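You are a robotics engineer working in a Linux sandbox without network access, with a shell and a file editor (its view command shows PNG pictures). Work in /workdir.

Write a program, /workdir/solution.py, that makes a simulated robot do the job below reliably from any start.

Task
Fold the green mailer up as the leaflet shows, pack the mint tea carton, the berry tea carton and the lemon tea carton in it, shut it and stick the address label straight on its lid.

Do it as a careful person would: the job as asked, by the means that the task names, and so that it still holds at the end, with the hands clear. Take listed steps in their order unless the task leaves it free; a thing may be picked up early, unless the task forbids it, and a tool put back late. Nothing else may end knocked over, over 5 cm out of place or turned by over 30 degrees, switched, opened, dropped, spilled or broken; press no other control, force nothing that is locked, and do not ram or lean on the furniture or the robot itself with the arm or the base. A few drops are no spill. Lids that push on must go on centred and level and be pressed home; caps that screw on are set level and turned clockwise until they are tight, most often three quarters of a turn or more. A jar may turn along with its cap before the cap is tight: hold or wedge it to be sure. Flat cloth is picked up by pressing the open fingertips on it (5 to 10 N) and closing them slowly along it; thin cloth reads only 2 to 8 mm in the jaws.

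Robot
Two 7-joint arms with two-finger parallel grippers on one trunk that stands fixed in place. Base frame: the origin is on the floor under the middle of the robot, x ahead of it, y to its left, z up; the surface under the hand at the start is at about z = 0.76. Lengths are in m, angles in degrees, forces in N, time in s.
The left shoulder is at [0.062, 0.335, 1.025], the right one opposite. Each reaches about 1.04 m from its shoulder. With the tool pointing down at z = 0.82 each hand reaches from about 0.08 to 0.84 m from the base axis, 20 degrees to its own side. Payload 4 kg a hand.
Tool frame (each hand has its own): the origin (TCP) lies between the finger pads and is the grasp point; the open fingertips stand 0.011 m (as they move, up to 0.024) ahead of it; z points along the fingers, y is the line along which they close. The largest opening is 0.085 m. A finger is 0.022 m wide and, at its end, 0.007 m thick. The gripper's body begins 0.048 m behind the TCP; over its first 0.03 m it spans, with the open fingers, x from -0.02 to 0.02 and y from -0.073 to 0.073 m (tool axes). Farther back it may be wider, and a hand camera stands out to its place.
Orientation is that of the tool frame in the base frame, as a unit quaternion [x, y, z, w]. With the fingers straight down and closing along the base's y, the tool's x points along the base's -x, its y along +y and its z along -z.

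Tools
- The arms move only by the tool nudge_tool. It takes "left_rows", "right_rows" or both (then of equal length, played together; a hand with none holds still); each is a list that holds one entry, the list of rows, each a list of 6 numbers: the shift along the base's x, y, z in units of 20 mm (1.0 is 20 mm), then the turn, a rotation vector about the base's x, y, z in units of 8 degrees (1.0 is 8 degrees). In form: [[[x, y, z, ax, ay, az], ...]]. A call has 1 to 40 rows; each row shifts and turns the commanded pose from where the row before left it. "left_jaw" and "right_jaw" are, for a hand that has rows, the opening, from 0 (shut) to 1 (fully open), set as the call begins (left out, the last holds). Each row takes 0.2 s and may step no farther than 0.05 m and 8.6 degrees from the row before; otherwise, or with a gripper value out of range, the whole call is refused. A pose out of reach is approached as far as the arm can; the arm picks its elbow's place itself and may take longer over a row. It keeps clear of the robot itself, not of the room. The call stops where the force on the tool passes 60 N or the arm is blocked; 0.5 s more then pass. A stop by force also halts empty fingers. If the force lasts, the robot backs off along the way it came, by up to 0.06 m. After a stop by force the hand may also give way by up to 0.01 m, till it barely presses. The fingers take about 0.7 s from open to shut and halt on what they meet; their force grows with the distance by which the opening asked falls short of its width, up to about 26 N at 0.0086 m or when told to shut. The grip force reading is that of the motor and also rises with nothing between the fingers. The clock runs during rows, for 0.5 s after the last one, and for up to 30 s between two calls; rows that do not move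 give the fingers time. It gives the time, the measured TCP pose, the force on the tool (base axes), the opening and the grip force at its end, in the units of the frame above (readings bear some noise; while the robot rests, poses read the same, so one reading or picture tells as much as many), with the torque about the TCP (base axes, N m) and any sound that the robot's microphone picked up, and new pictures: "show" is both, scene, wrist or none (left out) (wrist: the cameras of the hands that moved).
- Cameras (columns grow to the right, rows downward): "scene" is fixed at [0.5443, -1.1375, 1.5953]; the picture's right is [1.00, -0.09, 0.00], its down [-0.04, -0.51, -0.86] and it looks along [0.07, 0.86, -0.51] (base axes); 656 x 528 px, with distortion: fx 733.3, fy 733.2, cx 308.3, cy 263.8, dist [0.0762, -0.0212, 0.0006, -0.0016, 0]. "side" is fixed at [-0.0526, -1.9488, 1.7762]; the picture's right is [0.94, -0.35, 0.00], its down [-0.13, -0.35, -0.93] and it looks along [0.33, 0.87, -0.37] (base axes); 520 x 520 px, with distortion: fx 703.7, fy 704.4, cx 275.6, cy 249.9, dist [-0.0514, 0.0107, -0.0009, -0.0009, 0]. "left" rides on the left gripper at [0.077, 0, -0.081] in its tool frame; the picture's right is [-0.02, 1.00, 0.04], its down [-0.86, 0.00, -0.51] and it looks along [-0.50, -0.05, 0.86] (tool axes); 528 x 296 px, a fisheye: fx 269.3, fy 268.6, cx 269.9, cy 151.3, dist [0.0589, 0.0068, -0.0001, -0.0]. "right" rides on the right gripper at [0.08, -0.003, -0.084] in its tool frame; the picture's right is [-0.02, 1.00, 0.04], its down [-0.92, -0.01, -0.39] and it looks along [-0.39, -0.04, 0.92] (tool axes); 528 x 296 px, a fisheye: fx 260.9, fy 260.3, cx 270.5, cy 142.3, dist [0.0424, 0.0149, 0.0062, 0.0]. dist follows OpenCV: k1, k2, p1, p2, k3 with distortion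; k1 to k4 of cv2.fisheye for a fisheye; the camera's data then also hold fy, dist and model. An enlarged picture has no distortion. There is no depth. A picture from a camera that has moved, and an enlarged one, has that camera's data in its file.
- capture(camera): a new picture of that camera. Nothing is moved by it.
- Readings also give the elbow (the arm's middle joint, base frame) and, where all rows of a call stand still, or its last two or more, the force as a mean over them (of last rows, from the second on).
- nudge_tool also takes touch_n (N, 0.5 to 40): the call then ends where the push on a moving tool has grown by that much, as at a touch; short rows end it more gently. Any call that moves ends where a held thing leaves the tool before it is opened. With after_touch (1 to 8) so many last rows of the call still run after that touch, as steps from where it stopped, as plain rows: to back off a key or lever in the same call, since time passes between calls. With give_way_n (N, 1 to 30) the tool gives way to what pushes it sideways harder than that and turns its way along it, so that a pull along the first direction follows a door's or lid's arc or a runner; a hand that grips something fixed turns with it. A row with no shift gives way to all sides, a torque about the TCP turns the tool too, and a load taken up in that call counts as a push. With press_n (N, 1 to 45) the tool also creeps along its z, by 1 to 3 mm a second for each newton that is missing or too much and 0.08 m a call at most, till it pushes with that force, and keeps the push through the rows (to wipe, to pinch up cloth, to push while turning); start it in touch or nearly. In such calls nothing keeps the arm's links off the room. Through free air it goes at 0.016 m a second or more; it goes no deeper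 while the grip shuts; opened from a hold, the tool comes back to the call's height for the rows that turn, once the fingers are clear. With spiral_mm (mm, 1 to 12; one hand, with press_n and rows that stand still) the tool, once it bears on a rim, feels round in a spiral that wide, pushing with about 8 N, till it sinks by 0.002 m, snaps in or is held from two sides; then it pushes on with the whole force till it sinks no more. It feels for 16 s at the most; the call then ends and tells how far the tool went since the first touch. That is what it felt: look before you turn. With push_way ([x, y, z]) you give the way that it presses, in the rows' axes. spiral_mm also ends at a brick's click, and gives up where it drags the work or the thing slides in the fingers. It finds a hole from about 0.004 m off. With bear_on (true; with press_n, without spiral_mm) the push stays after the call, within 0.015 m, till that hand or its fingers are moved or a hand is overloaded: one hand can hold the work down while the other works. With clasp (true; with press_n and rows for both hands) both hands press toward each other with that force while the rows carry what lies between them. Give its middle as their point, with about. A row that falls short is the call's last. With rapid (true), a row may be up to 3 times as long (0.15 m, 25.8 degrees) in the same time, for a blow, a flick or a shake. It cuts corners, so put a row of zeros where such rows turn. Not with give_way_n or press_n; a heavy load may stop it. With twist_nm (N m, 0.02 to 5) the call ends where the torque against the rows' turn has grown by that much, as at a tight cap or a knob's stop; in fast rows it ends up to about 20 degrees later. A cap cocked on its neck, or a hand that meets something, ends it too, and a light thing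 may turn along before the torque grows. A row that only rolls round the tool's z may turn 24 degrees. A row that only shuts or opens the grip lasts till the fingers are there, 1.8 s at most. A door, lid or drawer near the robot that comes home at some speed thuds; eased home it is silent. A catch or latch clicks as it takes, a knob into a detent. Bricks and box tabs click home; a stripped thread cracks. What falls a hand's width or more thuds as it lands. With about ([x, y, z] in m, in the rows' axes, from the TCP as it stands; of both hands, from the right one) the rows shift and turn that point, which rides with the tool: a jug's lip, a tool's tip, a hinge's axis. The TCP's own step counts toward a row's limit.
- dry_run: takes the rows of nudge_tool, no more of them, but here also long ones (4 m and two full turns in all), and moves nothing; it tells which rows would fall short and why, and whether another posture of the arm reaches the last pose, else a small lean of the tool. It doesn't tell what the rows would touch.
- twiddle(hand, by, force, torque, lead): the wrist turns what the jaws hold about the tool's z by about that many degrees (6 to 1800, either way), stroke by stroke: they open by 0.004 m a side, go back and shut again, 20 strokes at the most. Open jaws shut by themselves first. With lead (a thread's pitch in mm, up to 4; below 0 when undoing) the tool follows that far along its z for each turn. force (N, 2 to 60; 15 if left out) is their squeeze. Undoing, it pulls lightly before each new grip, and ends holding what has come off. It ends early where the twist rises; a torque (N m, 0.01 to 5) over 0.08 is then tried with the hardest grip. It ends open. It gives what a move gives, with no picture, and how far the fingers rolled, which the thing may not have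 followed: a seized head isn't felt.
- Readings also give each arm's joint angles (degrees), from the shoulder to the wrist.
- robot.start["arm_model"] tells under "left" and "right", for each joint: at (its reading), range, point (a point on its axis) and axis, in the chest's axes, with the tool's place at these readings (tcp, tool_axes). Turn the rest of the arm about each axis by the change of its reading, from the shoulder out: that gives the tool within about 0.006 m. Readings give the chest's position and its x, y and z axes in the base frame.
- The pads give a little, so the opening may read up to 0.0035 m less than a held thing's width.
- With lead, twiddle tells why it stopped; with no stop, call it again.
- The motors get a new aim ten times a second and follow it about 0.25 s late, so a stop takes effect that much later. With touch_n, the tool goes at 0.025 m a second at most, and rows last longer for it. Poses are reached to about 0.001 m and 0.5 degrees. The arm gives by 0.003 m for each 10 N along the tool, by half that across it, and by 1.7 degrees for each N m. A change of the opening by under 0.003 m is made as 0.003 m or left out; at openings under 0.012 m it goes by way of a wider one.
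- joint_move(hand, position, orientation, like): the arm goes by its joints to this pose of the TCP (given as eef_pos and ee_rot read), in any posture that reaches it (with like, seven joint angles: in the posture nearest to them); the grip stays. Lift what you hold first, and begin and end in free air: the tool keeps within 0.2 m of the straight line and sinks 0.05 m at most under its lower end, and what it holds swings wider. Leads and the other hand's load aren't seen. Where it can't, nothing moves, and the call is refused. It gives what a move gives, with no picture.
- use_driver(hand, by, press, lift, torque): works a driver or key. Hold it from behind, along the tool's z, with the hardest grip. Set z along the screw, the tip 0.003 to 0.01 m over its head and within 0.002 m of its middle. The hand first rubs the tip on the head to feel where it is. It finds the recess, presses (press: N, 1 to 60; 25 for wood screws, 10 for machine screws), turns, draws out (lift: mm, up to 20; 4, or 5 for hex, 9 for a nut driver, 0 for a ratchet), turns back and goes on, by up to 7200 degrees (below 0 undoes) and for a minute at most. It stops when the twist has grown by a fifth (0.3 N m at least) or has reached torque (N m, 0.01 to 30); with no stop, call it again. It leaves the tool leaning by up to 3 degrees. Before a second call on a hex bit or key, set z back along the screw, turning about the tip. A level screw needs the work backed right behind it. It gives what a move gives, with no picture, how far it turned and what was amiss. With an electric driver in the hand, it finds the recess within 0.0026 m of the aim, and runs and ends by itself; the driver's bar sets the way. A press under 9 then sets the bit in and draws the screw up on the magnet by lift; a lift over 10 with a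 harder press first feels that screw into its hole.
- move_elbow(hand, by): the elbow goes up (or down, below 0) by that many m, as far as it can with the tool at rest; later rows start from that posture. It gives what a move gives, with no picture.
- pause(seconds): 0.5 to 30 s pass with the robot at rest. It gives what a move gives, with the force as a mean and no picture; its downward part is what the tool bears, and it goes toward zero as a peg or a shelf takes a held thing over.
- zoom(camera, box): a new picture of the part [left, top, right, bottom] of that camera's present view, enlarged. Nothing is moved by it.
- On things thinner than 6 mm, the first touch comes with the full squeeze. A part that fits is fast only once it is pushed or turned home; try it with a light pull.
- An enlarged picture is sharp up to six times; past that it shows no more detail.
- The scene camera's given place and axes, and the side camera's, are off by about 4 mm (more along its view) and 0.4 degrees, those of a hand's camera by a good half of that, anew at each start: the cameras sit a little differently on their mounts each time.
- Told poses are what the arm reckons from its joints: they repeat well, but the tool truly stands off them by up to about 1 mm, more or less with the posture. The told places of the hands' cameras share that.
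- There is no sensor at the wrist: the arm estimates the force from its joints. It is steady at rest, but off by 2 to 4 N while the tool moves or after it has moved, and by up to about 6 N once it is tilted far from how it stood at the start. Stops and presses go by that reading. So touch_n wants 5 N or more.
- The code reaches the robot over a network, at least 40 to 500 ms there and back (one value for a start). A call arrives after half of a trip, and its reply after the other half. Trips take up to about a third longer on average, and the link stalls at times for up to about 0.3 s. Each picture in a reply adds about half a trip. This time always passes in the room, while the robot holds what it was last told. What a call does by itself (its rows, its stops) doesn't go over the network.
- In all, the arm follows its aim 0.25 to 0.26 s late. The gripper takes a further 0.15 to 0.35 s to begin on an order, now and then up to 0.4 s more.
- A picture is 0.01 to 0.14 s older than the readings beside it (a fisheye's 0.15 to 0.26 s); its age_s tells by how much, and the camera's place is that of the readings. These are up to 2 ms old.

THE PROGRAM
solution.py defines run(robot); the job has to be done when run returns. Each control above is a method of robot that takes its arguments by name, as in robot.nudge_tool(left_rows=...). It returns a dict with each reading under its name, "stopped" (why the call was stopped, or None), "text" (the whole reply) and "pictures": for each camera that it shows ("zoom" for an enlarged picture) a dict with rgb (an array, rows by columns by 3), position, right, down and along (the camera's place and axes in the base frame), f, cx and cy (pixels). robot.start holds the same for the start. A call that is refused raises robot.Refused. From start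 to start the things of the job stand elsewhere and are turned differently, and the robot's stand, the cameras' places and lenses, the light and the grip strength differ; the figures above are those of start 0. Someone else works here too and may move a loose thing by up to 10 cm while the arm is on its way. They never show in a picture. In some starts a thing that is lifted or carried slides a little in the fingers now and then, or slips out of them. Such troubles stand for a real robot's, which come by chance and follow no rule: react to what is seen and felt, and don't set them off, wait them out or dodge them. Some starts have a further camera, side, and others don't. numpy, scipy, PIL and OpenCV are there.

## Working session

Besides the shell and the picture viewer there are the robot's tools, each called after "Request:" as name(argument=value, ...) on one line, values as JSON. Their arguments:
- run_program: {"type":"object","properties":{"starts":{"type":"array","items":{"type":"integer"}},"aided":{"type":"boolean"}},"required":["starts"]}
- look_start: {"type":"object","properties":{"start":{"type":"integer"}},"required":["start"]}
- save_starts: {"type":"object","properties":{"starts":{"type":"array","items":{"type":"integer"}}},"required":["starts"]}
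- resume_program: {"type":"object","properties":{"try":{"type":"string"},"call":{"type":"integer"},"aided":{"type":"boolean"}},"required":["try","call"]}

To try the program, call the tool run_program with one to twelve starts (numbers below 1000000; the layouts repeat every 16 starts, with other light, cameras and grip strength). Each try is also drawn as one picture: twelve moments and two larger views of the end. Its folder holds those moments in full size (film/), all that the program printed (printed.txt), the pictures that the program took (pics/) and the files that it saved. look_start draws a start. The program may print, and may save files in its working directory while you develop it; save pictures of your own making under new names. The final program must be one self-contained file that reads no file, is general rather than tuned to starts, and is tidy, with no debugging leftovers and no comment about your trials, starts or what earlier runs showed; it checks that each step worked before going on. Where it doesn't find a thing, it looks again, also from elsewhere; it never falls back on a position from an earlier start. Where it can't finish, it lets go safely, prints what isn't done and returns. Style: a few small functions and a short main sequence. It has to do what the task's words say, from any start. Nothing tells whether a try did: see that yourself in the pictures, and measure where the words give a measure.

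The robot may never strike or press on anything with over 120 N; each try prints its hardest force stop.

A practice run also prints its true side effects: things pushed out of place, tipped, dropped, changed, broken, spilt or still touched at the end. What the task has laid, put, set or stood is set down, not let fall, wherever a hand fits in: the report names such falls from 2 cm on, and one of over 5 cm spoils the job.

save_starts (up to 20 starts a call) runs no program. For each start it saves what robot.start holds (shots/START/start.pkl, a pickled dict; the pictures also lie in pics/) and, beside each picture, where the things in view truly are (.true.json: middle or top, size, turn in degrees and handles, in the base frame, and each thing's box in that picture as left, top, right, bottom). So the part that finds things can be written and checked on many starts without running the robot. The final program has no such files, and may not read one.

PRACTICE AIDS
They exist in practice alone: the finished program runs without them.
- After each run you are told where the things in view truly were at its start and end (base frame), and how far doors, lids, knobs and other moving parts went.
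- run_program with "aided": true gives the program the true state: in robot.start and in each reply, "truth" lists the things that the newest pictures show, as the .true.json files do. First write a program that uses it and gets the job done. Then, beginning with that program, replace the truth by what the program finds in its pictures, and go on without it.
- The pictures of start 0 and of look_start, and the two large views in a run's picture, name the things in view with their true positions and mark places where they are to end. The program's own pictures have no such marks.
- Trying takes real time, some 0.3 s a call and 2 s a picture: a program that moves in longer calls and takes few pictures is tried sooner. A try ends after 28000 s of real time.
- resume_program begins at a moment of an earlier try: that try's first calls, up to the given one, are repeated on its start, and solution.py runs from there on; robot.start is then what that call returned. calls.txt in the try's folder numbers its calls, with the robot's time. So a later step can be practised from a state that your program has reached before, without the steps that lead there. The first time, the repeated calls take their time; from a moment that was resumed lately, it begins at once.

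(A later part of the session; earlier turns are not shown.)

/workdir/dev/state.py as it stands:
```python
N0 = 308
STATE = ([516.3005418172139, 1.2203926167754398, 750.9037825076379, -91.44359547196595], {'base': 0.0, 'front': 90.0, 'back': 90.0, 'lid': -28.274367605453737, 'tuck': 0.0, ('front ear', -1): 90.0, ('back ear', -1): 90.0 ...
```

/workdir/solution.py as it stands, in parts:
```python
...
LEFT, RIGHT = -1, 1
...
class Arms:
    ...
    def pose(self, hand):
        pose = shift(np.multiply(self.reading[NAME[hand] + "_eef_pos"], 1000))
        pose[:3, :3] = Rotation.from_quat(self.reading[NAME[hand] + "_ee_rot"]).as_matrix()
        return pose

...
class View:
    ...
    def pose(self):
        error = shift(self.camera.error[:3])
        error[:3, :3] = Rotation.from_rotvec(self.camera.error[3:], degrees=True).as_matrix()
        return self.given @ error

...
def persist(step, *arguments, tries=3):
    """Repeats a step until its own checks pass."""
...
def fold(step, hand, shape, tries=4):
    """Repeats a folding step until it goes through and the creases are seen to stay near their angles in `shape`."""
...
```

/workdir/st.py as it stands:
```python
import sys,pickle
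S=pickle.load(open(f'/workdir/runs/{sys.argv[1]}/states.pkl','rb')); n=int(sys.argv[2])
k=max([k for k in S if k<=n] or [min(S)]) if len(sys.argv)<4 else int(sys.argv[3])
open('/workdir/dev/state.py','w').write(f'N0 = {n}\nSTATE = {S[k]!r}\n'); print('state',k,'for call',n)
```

```bash
cd /workdir && sed -n 900,1340p solution.py
```

```text
def side_finger(hand, u, z, lean, opening=0):
    """The pose with the tip of the inner finger at `u`, `z`, midway along the side wall."""
    return tool((hand * u, 0, z), leaning(hand * X, lean) + 0.15 * Y, Y, (0, -hand * (opening / 2 + 3), TIP))


def side_sweep(hand, first=36):
    """Carries the side wall's far end up along its arc."""
    return [side_finger(hand, 88 + 122 * cos(a), 122 * sin(a), np.interp(a, [36, 84], [45, 25])) for a in steps(first, 84, 8)]


def raise_side(hand):
    """Tips the mailer so that `hand` gets under the side wall, and creases that wall upright."""
    tipping = [rolled(hand, angle, 88.2) @ front_grip(-hand) for angle in steps(0, 21, 4)]
    sweep = side_sweep(hand)
    take_front(-hand, box.place())
    travel(hand, side_finger(hand, 250, 100, 45), height=150, jaw=0)
    go(-hand, tipping)
    go(hand, [side_finger(hand, 220, 85, 45), sweep[0]], stride=10)
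    arms.exits[hand] = None, [(0, 0, -40)]
    go(-hand, tipping[::-1])
    if arms.force(-hand)[2] > 16:
        raise Unfinished("the mailer slid in the fingers")
    go(hand, sweep, stride=8)
    arms.wait(6)
    go(hand, sweep[::-1], stride=12)


def wall_grip(hand):
    return side_finger(hand, 50.8, 30, 0, 62)


def hold_square(hand):
    """Holds the mailer by a finished side wall, or else by its lid with the back wall upright."""
    if box.angles["inner", hand]:
        return take(hand, wall_grip(hand), 35, thickness=9.5)
    take_front(-hand, box.place())
    take_lid(hand, 89, -35)
    rise(hand, -12, stride=1, touch_n=6)
    rise(hand, -5)
    let_go(-hand)


def seat_tabs(hand):
    """Pinches the side wall flat, eases the grip so that the tabs sink into their slots, and pushes it down."""
    arms.grip(hand, 26)
    go(hand, [side_finger(hand, 52, 12, 0, 62)], stride=2)
    for _ in range(8):
        if arms.grip(hand, 0) < 11:
            break
        arms.grip(hand, arms.opening(hand) + 3.5)
    arms.grip(hand, 10)
    pinch(hand, 9.5)
    press(hand, 45, bear_on=False)
    arms.grip(hand, 10)


def roll_in(hand):
    """Rolls the side wall's inner half over the ears."""
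    hold_square(-hand)
    sweep = side_sweep(hand, min(box.angles["outer", hand] - 4, 36))
    travel(hand, sweep[0] @ shift(0, 0, -40), height=170, jaw=0)
    go(hand, sweep, stride=10)
    arms.grip(hand, 62)
    arms.exits[hand] = 25, [(0, 0, -85)]
    stroke = (52, 105, 22), (42, 88, 20), (39, 72, 20), (42, 55, 15), (46, 38, 6), (50.8, 22, 0)
    go(hand, [side_finger(hand, *place, 62) for place in stroke], stride=6)
    seat_tabs(hand)
    box.angles |= dict.fromkeys(["front", "back", ("outer", hand), ("top", hand), ("inner", hand)], 90)


def lock_tabs(hand, clicks):
    """Presses on the side wall until both of its tabs have clicked home."""
    for v in (0, -28, 28, 0):
        if arms.clicks < clicks + 2:
            pose = tool((hand * 83, v, 77))
            travel(hand, pose, height=110, jaw=0)
            press(hand, 45)
            let_go(hand)
    if arms.clicks < clicks + 2:
        raise Unfinished("a side wall's tabs did not click home")


def fold_mailer():
    persist(square_blank)
    fold(fold_front_wall, RIGHT if box.pose[1, 3] > -30 else LEFT, {"front": 83})
    fold(fold_back_wall, RIGHT, {"back": 72, "lid": -25})
    for hand in NAME:
        fold(fold_ears, hand, {})
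    for hand in NAME:
        fold(raise_side, hand, {("outer", hand): 45})
    for hand in NAME:
        clicks = arms.clicks
        fold(roll_in, hand, {})
        lock_tabs(hand, clicks)


# Shutting

def lid_part(name, lid=-8, angle=0):
    return panel_poses({"back": 90, name: angle, "lid": lid})[name]


def fold_tuck(hand):
    def at(angle):
        flap = lid_part("tuck", angle=angle)
        return tool(apply(flap, (hand * 25, 272, 0)), leaning(hand * X, 30), Y, (11 * np.clip(3 * flap[1, 2], -1, 1), 0, TIP))

    travel(hand, shift(0, 30, 0) @ at(0), height=260, jaw=0)
    go(hand, [shift(0, 8, 0) @ at(0)] + [at(angle) for angle in steps(30, 85, 10)], stride=8)
    arms.wait(6)
    box.angles["tuck"] = 45
    go(hand, [at(angle) for angle in steps(85, 25, 15)] + [shift(0, 0, 35) @ at(25), shift(hand * 60, -120, 35) @ at(25)])


def wing_grip(hand, lid, angle, lean=20):
    return lid_part(("wing", hand), lid, angle) @ tool((hand * 116.6, 192, 1.5), (-hand * sin(lean), -cos(lean), 0), -hand * X)


def swing_wings(states, stride=8):
    """Leads the lid and its wings through these pairs of angles, taking the weight off the mailer's back edge."""
    both({side: [shift(0, 0, 2 - lid / 19) @ wing_grip(side, lid, wing) for lid, wing in states] for side in NAME}, stride=stride)


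def tuck_in_wings(hand, lid):
    """Bends both wings square and swings the lid half shut by them."""
    for side in (hand, -hand):
        let_go(side)
        take(side, wing_grip(side, lid, box.angles["wing", side]), way=[(0, 0, -40)])
    arms.spread_elbows()
    swing_wings(np.linspace((lid, box.angles["wing", hand]), (0, 91), 12))
    box.angles |= {"lid": 0, ("wing", LEFT): 48, ("wing", RIGHT): 48}
    box.pose = placed(575, np.clip(0, box.home[1] - 115, box.home[1] + 115), box.table, -90)
    swing_wings([(0, 91)], stride=4)
    swing_wings([(angle, 91) for angle in steps(0, 47, 4)])
    leave_wing(hand)
    rise(hand, 95)


def leave_wing(hand):
    arms.exits[hand] = 18, np.array([(0, -36, 0), (hand * 28, -36, 0)]) @ local(hand)[:3, :3]
    let_go(hand)


def pin_box(hand):
    """Looks where the half shut mailer stands, and holds it down by a side wall."""
    pose = tool((hand * 83.5, 15, 76), leaning(hand * X, 20), hand * X, (-11, 0, TIP))
    travel(hand, shift(hand * 10, 0, 45) @ pose, height=110, jaw=0)
    box.locate(arms.look(*NAME), [{"lid": 42, "tuck": 47, ("wing", LEFT): 89, ("wing", RIGHT): 89}, {}])
    go(hand, [shift(hand * 10, 0, 15) @ pose, pose])
    press(hand, 28)


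def on_lid(hand, lid, v, lean):
    """The pose, with the jaws 50 mm open, whose rear fingertip lies on the lid."""
    place = apply(lid_part("lid", lid), (0, v, 0))
    return tool(place, leaning(-Y, lean) - 0.45 * hand * X, hand * X, (11, -hand * 25, fingertip(50)))


def astride(hand, lid, tuck):
    """The pose with one fingertip on the lid and the other on its tuck flap."""
    slant = np.degrees(np.arcsin(37 * sin(tuck) / 50))
    return on_lid(hand, lid, 228.5 + 37 * cos(tuck) - 50 * cos(slant), lid - 90 + slant)


def lift_lid(hand):
    """Raises a lid that has come down with its tuck flap outside, by a slanted finger under the flap's edge."""
    edges = [apply(lid_part("tuck", lid, box.angles["tuck"]), (0, 290, 0)) for lid in steps(box.angles["lid"] + 4, 42, 4)]
    path = [tool(edge, leaning(-Y, 40), Y, (11, 0, 10)) for edge in edges]
    pin_box(-hand)
    travel(hand, shift(0, -12, 0) @ path[0], height=195, jaw=0)
    go(hand, path + [shift(0, -35, 0) @ path[-1]], stride=6)
    let_go(-hand)


def shut_lid(hand):
    if box.angles["wing", -hand] < 20:
        take_lid(-hand, 90, -8)
        if box.angles["tuck"] < 25:
            fold_tuck(hand)
        arms.exits[-hand] = 45, [(-4, 0, -20)]
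        tuck_in_wings(hand, -8)
    elif box.angles["lid"] < 35:
        tuck_in_wings(hand, box.angles["lid"])
    elif 50 < box.angles["lid"] < 82 and box.angles["tuck"] < 75:
        lift_lid(hand)
    travel(hand, astride(hand, 42, 48), height=195, jaw=50)
    if arms.holding[-hand]:
        leave_wing(-hand)
    pin_box(-hand)
    go(hand, [astride(hand, *state) for state in [(46, 85), (46, 100), (46, 115), (56, 115), (61, 113), (65, 104)]], stride=5)
    if go(hand, [on_lid(hand, *state) for state in [(65, 190, 0), (70, 200, -10), (80, 200, -10), (86, 200, -10)]], stride=4, touch_n=12):
        raise Unfinished("the tuck flap came down on something")
    press(hand, 15)
    if (local(hand) - on_lid(hand, 90, 200, -10))[2, 3] > 5:
        raise Unfinished("the lid did not come down on the walls")
    arms.wait(8)


def shut_mailer():
    shut = dict.fromkeys(["lid", "tuck", ("wing", LEFT), ("wing", RIGHT)], 90)
    fold(shut_lid, LEFT, shut)
    box.angles |= shut


# Packing

def over_carton(carton, height):
    """The left hand with its fingertips `height` above a carton's top, closing across its width."""
    heading = wrap(place_of(carton)[3], bearing(carton[:3, 3] - shoulder(LEFT)) - 72, 180)
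    return within_reach(LEFT, tool(carton[:3, 3] + height * Z, -Z, np.array([cos(heading), sin(heading), 0]), (0, 0, fingertip(55))))


def spot_carton(name, views, guess, reach):
    """The pose and width of a carton, found by the panel on its top or, if it has turned over, by its colour."""
    for colour, shape, needed, ratio in ((CARTONS[name], CARTON_PANEL, 0.5, 0.68), (UNDERSIDES[name], CARTON, 0.62, 0.63)):
        pose, size, agreement = find_block(views, colour, shape, guess, reach, (2, 3))
        if agreement > needed:
            return pose, size[0] * ratio
    return None, None


def stack_top(layer):
    return box.pose @ shift(0, 8, 20 + 17 * layer)


def aside(carton):
    """How far a carton lies to the right of the mailer's middle."""
    return apply(np.linalg.inv(box.pose), carton[:3, 3])[0]


def inside(carton):
    return np.linalg.norm((carton - box.pose)[:2, 3]) < 75


def find_carton(name, layer):
    """Searches the table and the mailer for a carton and ends with the left hand right above it."""
    for x, y, yaw in ((540, 330, -90), (540, 200, -90), (520, 85, 0), (520, 0, 0), (660, 400, -90), (420, 400, -90)):
        guess = placed(x, y + box.pose[1, 3], box.table + 25, yaw)
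        for height, reach in ((200, 270 if yaw else 132), (100, 132), (100, 132), (100, 132)):
            arms.travel({LEFT: over_carton(guess, height)}, box.table + (260 if height > 100 else 150), jaw=85)
            pose, width = spot_carton(name, arms.look(LEFT), guess, reach)
            if pose is None:
                break
            if height == 100 and apart(pose, guess) < 20:
                return pose, width
            guess = placed(*pose[:2, 3], stack_top(layer)[2, 3] if inside(pose) else box.table + 24, place_of(pose)[3])
    raise Unfinished(f"the {name} tea carton was not found")


def slide_carton(carton, *offsets):
    """Draws a carton by its top through these level offsets."""
    arms.move(LEFT, [shift(14 * unit(offsets[0])) @ over_carton(carton, height) for height in [60] * 5 + [20]], jaw=0)
    arms.exits[LEFT] = None, [(0, 0, -90)]
    rise(LEFT, -60, stride=1.5, touch_n=6)
    arms.move(LEFT, [shift(offset - Z) @ arms.pose(LEFT) for offset in (0, *offsets)], stride=4)
    let_go(LEFT)


def make_room(carton):
    """Slides a carton away from the mailer's side wall, or else to and fro between its neighbours."""
    if abs(aside(carton)) < 165:
        slide_carton(carton, (175 * np.sign(aside(carton)) - aside(carton)) * box.pose[:3, 0])
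    else:
        slide_carton(carton, *np.outer((18, -18, 0), carton[:3, 1]))


def pick_carton(name, layer):
    """Grips a carton; one that has slipped into the mailer is drawn toward the middle instead."""
    let_go(LEFT)
    carton, width = find_carton(name, layer)
    if inside(carton):
        limit = (25 if layer else 60) * (X + Y)
        return slide_carton(carton, np.clip((stack_top(layer) - carton)[:3, 3], -limit, limit))
    arms.move(LEFT, [over_carton(carton, 40)] * 4 + [over_carton(carton, 8)], jaw=width + 8)
    arms.exits[LEFT] = width + 8, [(0, 0, -90)]
    arms.move(LEFT, [over_carton(carton, -26)], stride=2, touch_n=6)
    depth = (over_carton(carton, 0) - arms.pose(LEFT))[2, 3]
    rise(LEFT, np.clip(depth - 13, 1, 3))
    arms.grip(LEFT, width - 6)
    if not arms.holding[LEFT]:
        if depth < 10:
            make_room(carton)
        raise Unfinished(f"the fingers missed the {name} tea carton")


def set_carton(name, layer):
    """Carries a carton over the side wall and lowers it until it rests on the stack."""
    above = tool((0, 4, 112), point=(0, 0, 0))
    rise(LEFT, 30, stride=8)
    box.locate(arms.look(RIGHT))
    if local(LEFT)[0, 3] < -200:
        travel(LEFT, shift(-235, 0, -57) @ above, height=55, stride=20)
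        go(LEFT, [shift(-170, 0, 0) @ above, above], stride=20)
    else:
        travel(LEFT, above, height=112, stride=20)
    for v in (-10, 10, 0):
        if not rise(LEFT, 17 * layer - 76, stride=5, touch_n=6):
            go(LEFT, [shift(0, 4, 0) @ local(LEFT)], stride=2)
            rise(LEFT, -50, stride=1.5, touch_n=5)
        if local(LEFT)[2, 3] < 78:
            return let_go(LEFT)
        go(LEFT, [above, shift(0, v, 0) @ above], stride=10)
    raise Unfinished(f"the {name} tea carton caught on the mailer's rim")


def stacked(name, layer):
    for u, z in ((0, 138), (-30, 120), (30, 170)):
        travel(LEFT, tool((u, 0, z)), height=140)
        carton, _ = spot_carton(name, arms.look(LEFT), stack_top(layer), 45)
        if carton is not None:
            return apart(carton, stack_top(layer)) < 34
    return False


def pack_carton(name, layer):
    if not arms.holding[LEFT]:
        persist(pick_carton, name, layer)
    if arms.holding[LEFT]:
        set_carton(name, layer)
    if not stacked(name, layer):
        raise Unfinished(f"the {name} tea carton does not lie in its place")


def pack_cartons():
    find_mailer()
    for layer, name in enumerate(CARTONS):
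        persist(pack_carton, name, layer)
    find_mailer()


# Labelling

def spot_label(views, guess, reach):
    fits = [find_block(views, colour, LABEL, guess, reach, (0.15, 0.5)) for colour in (white, whitest(0), whitest(1))]
    pose, _, agreement = max(fits, key=lambda fit: fit[2])
    return placed(*pose[:3, 3], wrap(place_of(pose)[3], place_of(guess)[3], 180)) if agreement > 0.6 else None


def find_label():
    """Finds the label on its feeder from above, and measures it from close by."""
    for x, y in np.add([(480, -330), (400, -300), (560, -300), (480, -420), (480, -240)], (0, box.home[1])):
        views = [look_from({RIGHT: tool((x + ahead, y + 50, 1020), -Z, Y)})[0] for ahead in (90, 0)]
        label, views = spot_label(views, placed(x, y, box.table + 75, -90), 120), []
        for back, height in ((140, 70), (112, 40)):
            if label is not None:
                arms.travel({RIGHT: label @ tool((49, -back, height), leaning(X, 15), -X)}, box.table + 170)
                views += arms.look(RIGHT)
                label = spot_label(views, label, 102)
        if label is not None:
            return label
    raise Unfinished("the address label was not found")


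def label_grip(slant, tilt=0):
    """A grip on the corner of the label's free end, in the label's frame."""
    outward = np.array([cos(slant), -sin(slant), 0])
    return tool((13, -23, 0), leaning(outward, 90 - tilt), np.cross(Z, outward))


def pick_label():
    """Peels the label off its feeder and returns the slant of the grip."""
    let_go(RIGHT)
    label = find_label()
    slant = np.clip(place_of(label)[3] + 112, 0, 45)
    grip, back = label @ label_grip(slant, 12), (0, 9, -44)
    arms.travel({RIGHT: grip @ shift(back)}, box.table + 160, jaw=22)
    arms.exits[RIGHT] = 22, [back]
    arms.move(RIGHT, [grip], stride=5, touch_n=10)
    arms.grip(RIGHT, 0)
    arms.move(RIGHT, [shift(10 * Z - 25 * label[:3, 1]) @ grip], stride=3)
    if not 0.15 < arms.opening(RIGHT) < 1.5:
        raise Unfinished("the fingers missed the address label")
    return slant


def fingers_on_label(u, v, height):
    return LABEL_PLACE @ tool((u, v, height), -Z, -X)


def label_slip(views, pose):
    """How far the label is seen to have slid from the pose in which the fingers should hold it."""
    faces = lambda values: block_faces(pose @ placed(*values), *LABEL)
    values, agreement = refine(views, white, faces, np.zeros(4), [5, 5, 1, 8])
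    return placed(*values[:2], 0, values[3]) if agreement > 0.6 else np.eye(4)


def lay_label(slant):
    """Brings the label's left edge down on the lid, pins it there and draws the holding fingers out."""
    grip = label_grip(slant)
    laid = LABEL_PLACE @ turn(-Y, 24 + slant / 9, (-25, 0, 0))
    arms.travel({LEFT: lookout(LEFT)}, box.table + 215)
    box.locate(arms.look(LEFT))
    travel(RIGHT, shift(0, 0, 12) @ laid @ grip, height=140)
    travel(LEFT, fingers_on_label(-5, 0, 95), height=200, jaw=85)
    laid = laid @ np.linalg.inv(label_slip(arms.look(LEFT), arms.pose(RIGHT) @ np.linalg.inv(grip))) @ grip
    go(RIGHT, [shift(0, 0, 12) @ laid, shift(0, 0, 1.5) @ laid], stride=6)
    travel(LEFT, fingers_on_label(-16, 27, 8), jaw=0)
    arms.grip(RIGHT, 8)
    press(LEFT, 12)
    del arms.exits[RIGHT]
    go(RIGHT, [shift(25 * cos(slant), -25 * sin(slant), 4) @ laid, shift(52, 0, 17) @ laid], stride=2)


def stick_label():
    lay_label(persist(pick_label))
    for u, v in ((12, 25), (12, 8), (-12, 8), (-12, -8), (12, -8), (12, -25), (-12, -25)):
        let_go(LEFT)
        go(LEFT, [fingers_on_label(u, v, 20), fingers_on_label(u, v, 2)])
        press(LEFT, 12)
    find_mailer()
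    label = spot_label(arms.look(*NAME), box.pose @ LABEL_PLACE, 60)
    if label is None or abs(place_of(np.linalg.inv(box.pose) @ label)[3]) > 5:
        raise Unfinished("the address label was not seen straight on the shut lid")


# The job

def withdraw():
    """Sets down whatever is still held and takes the hands away."""
    for hand in NAME:
        with contextlib.suppress(Unfinished, arms.robot.Refused):
            if arms.holding[hand]:
                rise(hand, -120, stride=3, touch_n=6)
            let_go(hand)
            rise(hand, max(0, 215 - local(hand)[2, 3]))


def run(robot):
    global arms, box
    arms, box = Arms(robot), Mailer()
    jobs = [fold_mailer, pack_cartons, shut_mailer, stick_label]
    try:
        while jobs:
            jobs[0]()
            jobs.pop(0)
        print("The mailer is folded, packed, shut and labelled.")
    except (Unfinished, robot.Refused) as trouble:
        withdraw()
        print(f"Stopped because {trouble}. Not done:", ", ".join(job.__name__.replace("_", " ") for job in jobs))
```

View /workdir/runs/077_start30006/film.png

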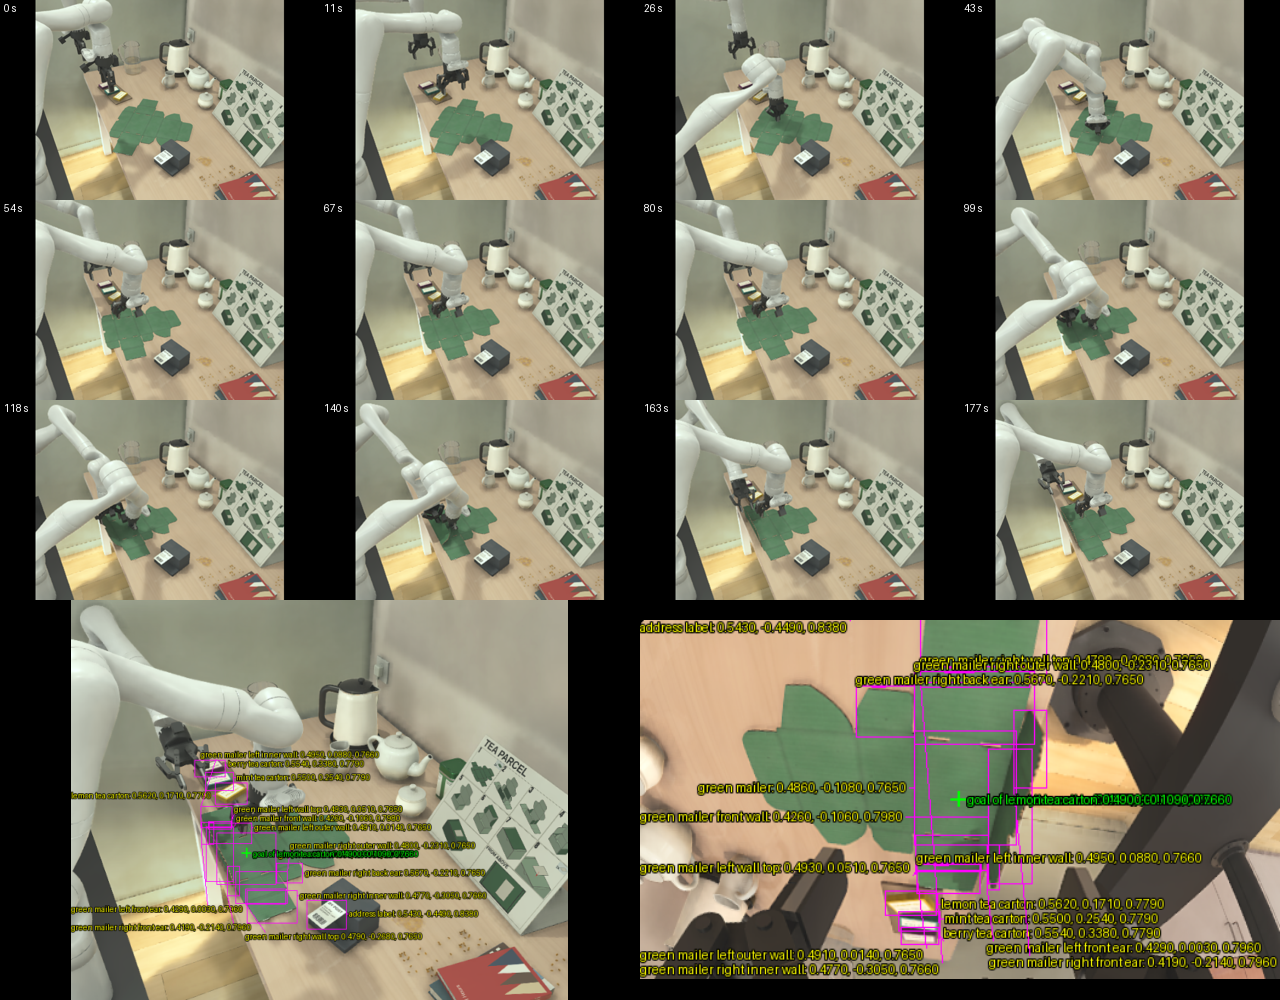

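```bash
cd /workdir && cp solution.py sol077.py && rm -rf src077 && cp -r src src077 && ls runs/077_start30006 runs/077_start30006/pics runs/077_start30006/film && cut -c1-220 runs/077_start30006/calls.txt | tail -50
```

```text
runs/077_start30006:
calls.txt
film
film.png
pics
printed.txt
solution.py

runs/077_start30006/film:
00_0s.png
01_11s.png
02_26s.png
03_43s.png
04_54s.png
05_67s.png
06_80s.png
07_99s.png
08_118s.png
09_140s.png
10_163s.png
11_177s.png

runs/077_start30006/pics:
000_left.json
000_left.png
000_right.json
000_right.png
000_scene.json
000_scene.png
000_side.json
000_side.png
004_left.json
004_left.png
005_right.json
005_right.png
012_left.json
012_left.png
013_right.json
013_right.png
020_left.json
020_left.png
021_right.json
021_right.png
031_left.json
031_left.png
032_right.json
032_right.png
041_left.json
041_left.png
042_right.json
042_right.png
051_left.json
051_left.png
052_right.json
052_right.png
080_left.json
080_left.png
081_right.json
081_right.png
22 54.8 s pause
23 54.9 s capture
24 55.0 s capture
25 59.7 s nudge_tool
26 62.2 s nudge_tool
27 63.2 s nudge_tool
28 66.8 s nudge_tool
29 67.8 s joint_move
30 68.8 s pause
31 68.9 s capture
32 69.0 s capture
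33 73.4 s nudge_tool
34 75.8 s nudge_tool
35 76.8 s nudge_tool
36 80.4 s nudge_tool
37 81.3 s joint_move
38 82.4 s pause
39 82.5 s capture
40 82.6 s capture
41 88.3 s nudge_tool
42 89.3 s nudge_tool
43 91.4 s nudge_tool
44 99.4 s nudge_tool
45 103.3 s nudge_tool
46 105.8 s nudge_tool
47 109.0 s nudge_tool
48 117.6 s nudge_tool
49 118.6 s nudge_tool
50 119.8 s nudge_tool
51 122.4 s nudge_tool
52 127.6 s nudge_tool
53 130.9 s nudge_tool
54 139.5 s pause
55 142.1 s nudge_tool
56 143.1 s nudge_tool
57 143.8 s nudge_tool
58 152.8 s nudge_tool
59 154.3 s joint_move
60 155.4 s pause
61 155.5 s capture
62 155.6 s capture
63 163.1 s nudge_tool
64 166.3 s nudge_tool
65 167.9 s nudge_tool
66 169.0 s nudge_tool
67 171.6 s nudge_tool
68 173.0 s nudge_tool
69 175.0 s nudge_tool
70 176.2 s nudge_tool
71 177.0 s nudge_tool
```

```bash
cd /workdir && cat mk.sh && ls dev src && cat dev/x1.py 2>/dev/null || ls exp* 
```

```text
#!/bin/bash
# mk.sh EXP [TRY CALL [STATEKEY]]
cd /workdir
if [ -n "$2" ]; then python3 st.py $2 $3 $4; else echo "STATE = None" > dev/state.py; fi
cat src/*.py dev/dbg.py dev/state.py dev/$1.py > solution.py; python3 -m py_compile solution.py
dev:
base.py
boardwatch.py
cam.py
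clear.py
cmap.py
dbg.py
e1.py
e2.py
e3.py
e4.py
evalcarton.py
evalears.py
evalfit.py
evallabel.py
evalmap.py
evalplain.py
evaltop.py
fake.py
kin.py
label_exp.py
labelviews.py
lay.py
lay2.py
off.py
regcarton.py
seen.py
state.py
why.py
x1.py
x2.py
x20.py
x21.py
x22.py
x23.py
x24.py
x3.py
x4.py
x5.py
x6.py

src:
10_geom.py
20_arms.py
30_model.py
40_vision.py
45_common.py
50_fold.py
60_pack.py
70_main.py
def main():
    import builtins
    global print
    print = lambda *a, **k: builtins.print(*a, **k) if k else log('RESULT', *a)
    real_run(spy)
```

View /workdir/runs/077_start30006/film/10_163s.png

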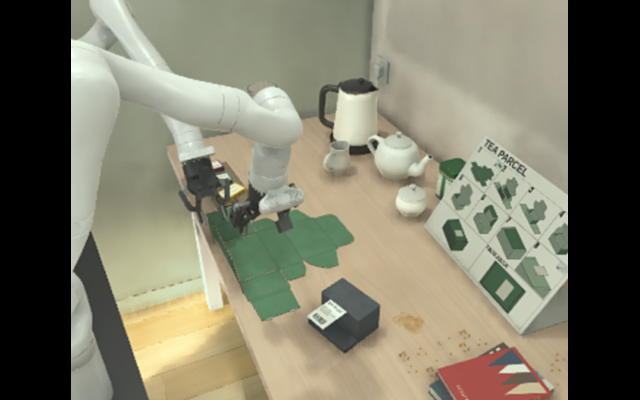

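```bash
cd /workdir && ./mk.sh x1 && tail -5 solution.py && cat dev/dbg.py
```

```text
def main():
    import builtins
    global print
    print = lambda *a, **k: builtins.print(*a, **k) if k else log('RESULT', *a)
    real_run(spy)
import pickle, time, sys
from PIL import Image
np.set_printoptions(precision=1, suppress=True, linewidth=200)
LOG, JLOG = open('log.txt', 'w'), open('joints.txt', 'w')
SHORT = {'front wall': 'F', 'back wall': 'B', 'lid': 'lid', 'tuck flap': 'tuck'}
for _s in ('left', 'right'):
    for _a, _b in (('front ear', 'fe'), ('back ear', 'be'), ('outer wall', 'o'), ('wall top', 't'), ('inner wall', 'i'), ('lid wing', 'w')):
        SHORT[_s + ' ' + _a] = _s[0].upper() + _b
N0 = 0
class Spy:
    def __init__(s, robot):
        s.r = robot; s.start = robot.start; s.Refused = robot.Refused; s.n = N0; s.last = robot.start; s.hand = 'right'; s.all = {}
        s.truth = {t['name']: t for t in robot.start.get('truth', [])}; s.cams = dict(robot.start.get('pictures') or {})
    def __getattr__(s, name):
        def call(**kw):
            if 'box' in globals(): remember()
            r = getattr(s.r, name)(**kw); s.n += 1
            if 'truth' in r: s.truth = {t['name']: t for t in r['truth']}
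            if name in ('nudge_tool', 'pause'): s.all = {}
            s.all.update(s.truth); EVER.update(s.truth)
            if 'clock' in r:
                s.last = r
                if 'left_joint angles' in r: print(s.n, name, f"{r['clock']:.0f}", *[np.round(np.r_[r[h + '_joint angles'], np.multiply(r[h + '_eef_pos'], 1000), r[h + '_contact_force']]).astype(int).tolist() for h in ('left', 'right')], file=JLOG, flush=True)
            for h in ('left', 'right'):
                if h + '_rows' in kw: s.hand = h
            if name not in ('zoom', 'capture'):
                extra = [l[:150] for l in r['text'].split('\n') if not l.startswith(('left_', 'right_', 'left j', 'right j', 'chest', 'clock', 'stops so far')) and 'as much as was asked' not in l]
                if extra: log('   !', s.n, name, extra)
            return r
        return call
def log(*a): print(*a, file=LOG, flush=True)
def parts(d):
    DONE = {'l': box.angles.get(('inner', LEFT)) and arms.clicks >= 4 or N0 > 200, 'r': box.angles.get(('inner', RIGHT)) and arms.clicks >= 2 or N0 > 200}
    return ' '.join(f"{SHORT.get(k[13:], k)}={t['now']:.0f}" for k, t in sorted(d.items()) if 'now' in t and abs(t['now']) > (7 if k.endswith('ear') else 2.5) and not (k.endswith('ear') and 85 < t['now'] < 95) and not (DONE.get(k[13]) and k.endswith(('r wall', 'top'))))
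def boxerr():
    m = spy.truth.get('green mailer')
    if not m or getattr(box, 'pose', None) is None: return ''
    p = apply(np.linalg.inv(box.pose), np.multiply(m['centre'], 1000))
    return f"box({p[0]:.0f},{p[1]:.0f},{p[2]:.0f},{(m['yaw'] - np.degrees(np.arctan2(box.pose[1, 0], box.pose[0, 0])) + 180) % 360 - 180:.0f},t{m['tilt']})"
JR = np.array([[-175, 175], [-126, 126], [-175, 175], [2, 145], [-175, 175], [-117, 117], [-175, 175]])
def joints():
    out = ''
    for h in ('left', 'right'):
        q = np.array(spy.last[h + '_joint angles']); m = np.minimum(q - JR[:, 0], JR[:, 1] - q)
        out += ''.join(f' {h[0]}j{i + 1}={q[i]:.0f}' for i in np.where(m < 10)[0])
    return out
def note(*a):
    remember()
    h = spy.hand; r = spy.last
    R = box.pose[:3, :3] if getattr(box, 'pose', None) is not None else np.eye(3)
    k = LEFT if h == 'left' else RIGHT
    e = R.T @ (arms.pose(k) - arms.aim[k])[:3, 3]
    f = lambda v: '(' + ','.join(f'{x:.0f}' for x in v) + ')'
    log(f"#{spy.n}", *[f'{x:.1f}' if isinstance(x, float) else x for x in a], h[0], 'F' + f(R.T @ r[h + '_contact_force']), 'e' + f(e), f"w{r[h + '_gripper_width'] * 1000:.1f}", boxerr(), parts(spy.truth), joints())
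def keep(name, p):
    Image.fromarray(p['rgb']).save(name + '.png'); pickle.dump((p, {k: v for k, v in spy.last.items() if k != 'pictures'}, spy.truth), open(name + '.pkl', 'wb'))
def snap(name, size=380, at=(0, 20, 80), cam='scene', world=None):
    pic = spy.cams.get(cam) or spy.capture(camera=cam)['pictures'][cam]
    spy.cams[cam] = pic
    P = (apply(box.pose, at) if world is None else np.asarray(world)) / 1000; d = P - pic['position']; z = d @ pic['along']
    c = np.array([pic['cx'] + pic['f'] * (d @ pic['right']) / z, pic['cy'] + pic['f'] * (d @ pic['down']) / z]); h = size / 2000 * pic['f'] / z
    H, W = pic['rgb'].shape[:2]; hw = h * W / H
    r = spy.zoom(camera=cam, box=[int(max(0, c[0] - hw)), int(max(0, c[1] - h)), int(min(W, c[0] + hw)), int(min(H, c[1] + h))])
    im = r['pictures']['zoom']['rgb'].copy(); cv2.putText(im, f'{spy.n} {name}', (5, 25), 0, 0.9, (255, 0, 0), 2)
    Image.fromarray(im).save(f's{spy.n:03d}_{name}.png')
    allparts()
def allparts(cams=None):
    d = {}; cams = cams or ('scene', 'left' if spy.hand == 'right' else 'right', spy.hand)
    for c in cams:
        spy.capture(camera=c); d.update(spy.truth)
    ALL.update(d); log('      all:', parts(d))
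ALL = {}
class Box: pose = None
def true_pose():
    m = spy.truth['green mailer']
    ax = [t['axis'] for k, t in spy.truth.items() if k.endswith('right outer wall')]
    return shift(m['centre'][0] * 1000, m['centre'][1] * 1000, m['foot_top_z'][0] * 1000) @ turn(Z, m['yaw'])
def setup(robot):
    global spy, arms, box
    spy = Spy(robot); arms = Arms(spy); box = Mailer()

real_run = run
def run(robot):
    import traceback
    setup(robot)
    if STATE: restore(STATE)
    try: main()
    except Exception:
        log(traceback.format_exc().strip().split('\n')[-1], [f.name + str(f.lineno) for f in traceback.extract_tb(sys.exc_info()[2])]); snap('fail')
    try: result()
    except Exception as e: log('no result', e)
    pickle.dump(SEEN, open('seen.pkl', 'wb')); pickle.dump(STATES, open('states.pkl', 'wb'))
def hush():
    try: spy.r.zoom(camera='scene', box=[0, 0, 40, 32])
    except Exception: pass


class Abort(Exception): pass
SEEN = []; STATES = {}
def remember():
    STATES[spy.n] = (place_of(box.pose).tolist(), {k: float(v) for k, v in box.angles.items()}, {h: (c.error.tolist(), c.gains.tolist()) for h, c in arms.cameras.items()}, {h: bool(v) for h, v in arms.holding.items()}, {h: (o, np.array(w).tolist()) for h, (o, w) in arms.exits.items()}, None if box.home is None else [float(v) for v in box.home], arms.clicks)
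def restore(st):
    box.pose, box.angles = placed(*st[0]), st[1]; arms.holding = st[3]; arms.exits = st[4]; box.home = st[5]; arms.clicks = st[6]; box.clearance = lambda pose: 50
    for h, (e, g) in st[2].items(): arms.cameras[h].error, arms.cameras[h].gains = np.array(e), np.float32(g)
def short(k): return {'front': 'F', 'back': 'B'}.get(k, k) if isinstance(k, str) else 'LxR'[k[1] + 1] + k[0][0]
def seen(name, views, faces, q, pose, more=''):
    t = spy.all.get('green mailer' if name == 'mailer' else name); e = ''
    if t:
        T = placed(t['centre'][0] * 1000, t['centre'][1] * 1000, t['foot_top_z'][name != 'mailer'] * 1000, t['yaw']); e = place_of(np.linalg.inv(T) @ pose); e[3] = wrap(e[3], 0, 180)
        e = f"err {e} tilt {t['tilt']}" + ('' if name == 'mailer' else f" size {t['size'][0] * 1000:.0f}x{t['size'][1] * 1000:.0f}")
    if isinstance(more, dict): more = ' '.join(f'{short(k)}={v:.0f}' for k, v in more.items()) + ' | ' + parts(spy.all)
    log(f'#{spy.n} [{len(SEEN)}] see {name[:7]} q={q:.2f}', place_of(pose if name == 'mailer' else np.linalg.inv(box.pose) @ pose), e, more)
    SEEN.append((name, [(v.picture, v.camera.error, v.camera.gains) for v in views], faces, pose, dict(spy.all), dict(box.angles)))

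EVER = {}
def rel(name):
    m, t = EVER.get('green mailer'), EVER.get(name)
    if not t: return ''
    T = lambda t, k: placed(t['centre'][0] * 1000, t['centre'][1] * 1000, t['foot_top_z'][k] * 1000, t['yaw'])
    return f"{name[:5]} {place_of(np.linalg.inv(T(m, 0) if m else box.pose) @ T(t, 1)).round()} t{t['tilt']}"
def result():
    if EVER: log('RESULT', *[rel(n) for n in ('mint tea carton', 'berry tea carton', 'lemon tea carton', 'address label')], parts(EVER))
    hush()
```

```bash
cd /workdir && cat > dev/x25.py <<'E'
def main():
    persist(square_blank)
    fold(fold_front_wall, RIGHT if box.pose[1, 3] > -30 else LEFT, {"front": 83})
    fold(fold_back_wall, RIGHT, {"back": 72, "lid": -25})
E
./mk.sh x25 && tail -5 solution.py
```

```text
STATE = None
def main():
    persist(square_blank)
    fold(fold_front_wall, RIGHT if box.pose[1, 3] > -30 else LEFT, {"front": 83})
    fold(fold_back_wall, RIGHT, {"back": 72, "lid": -25})
```

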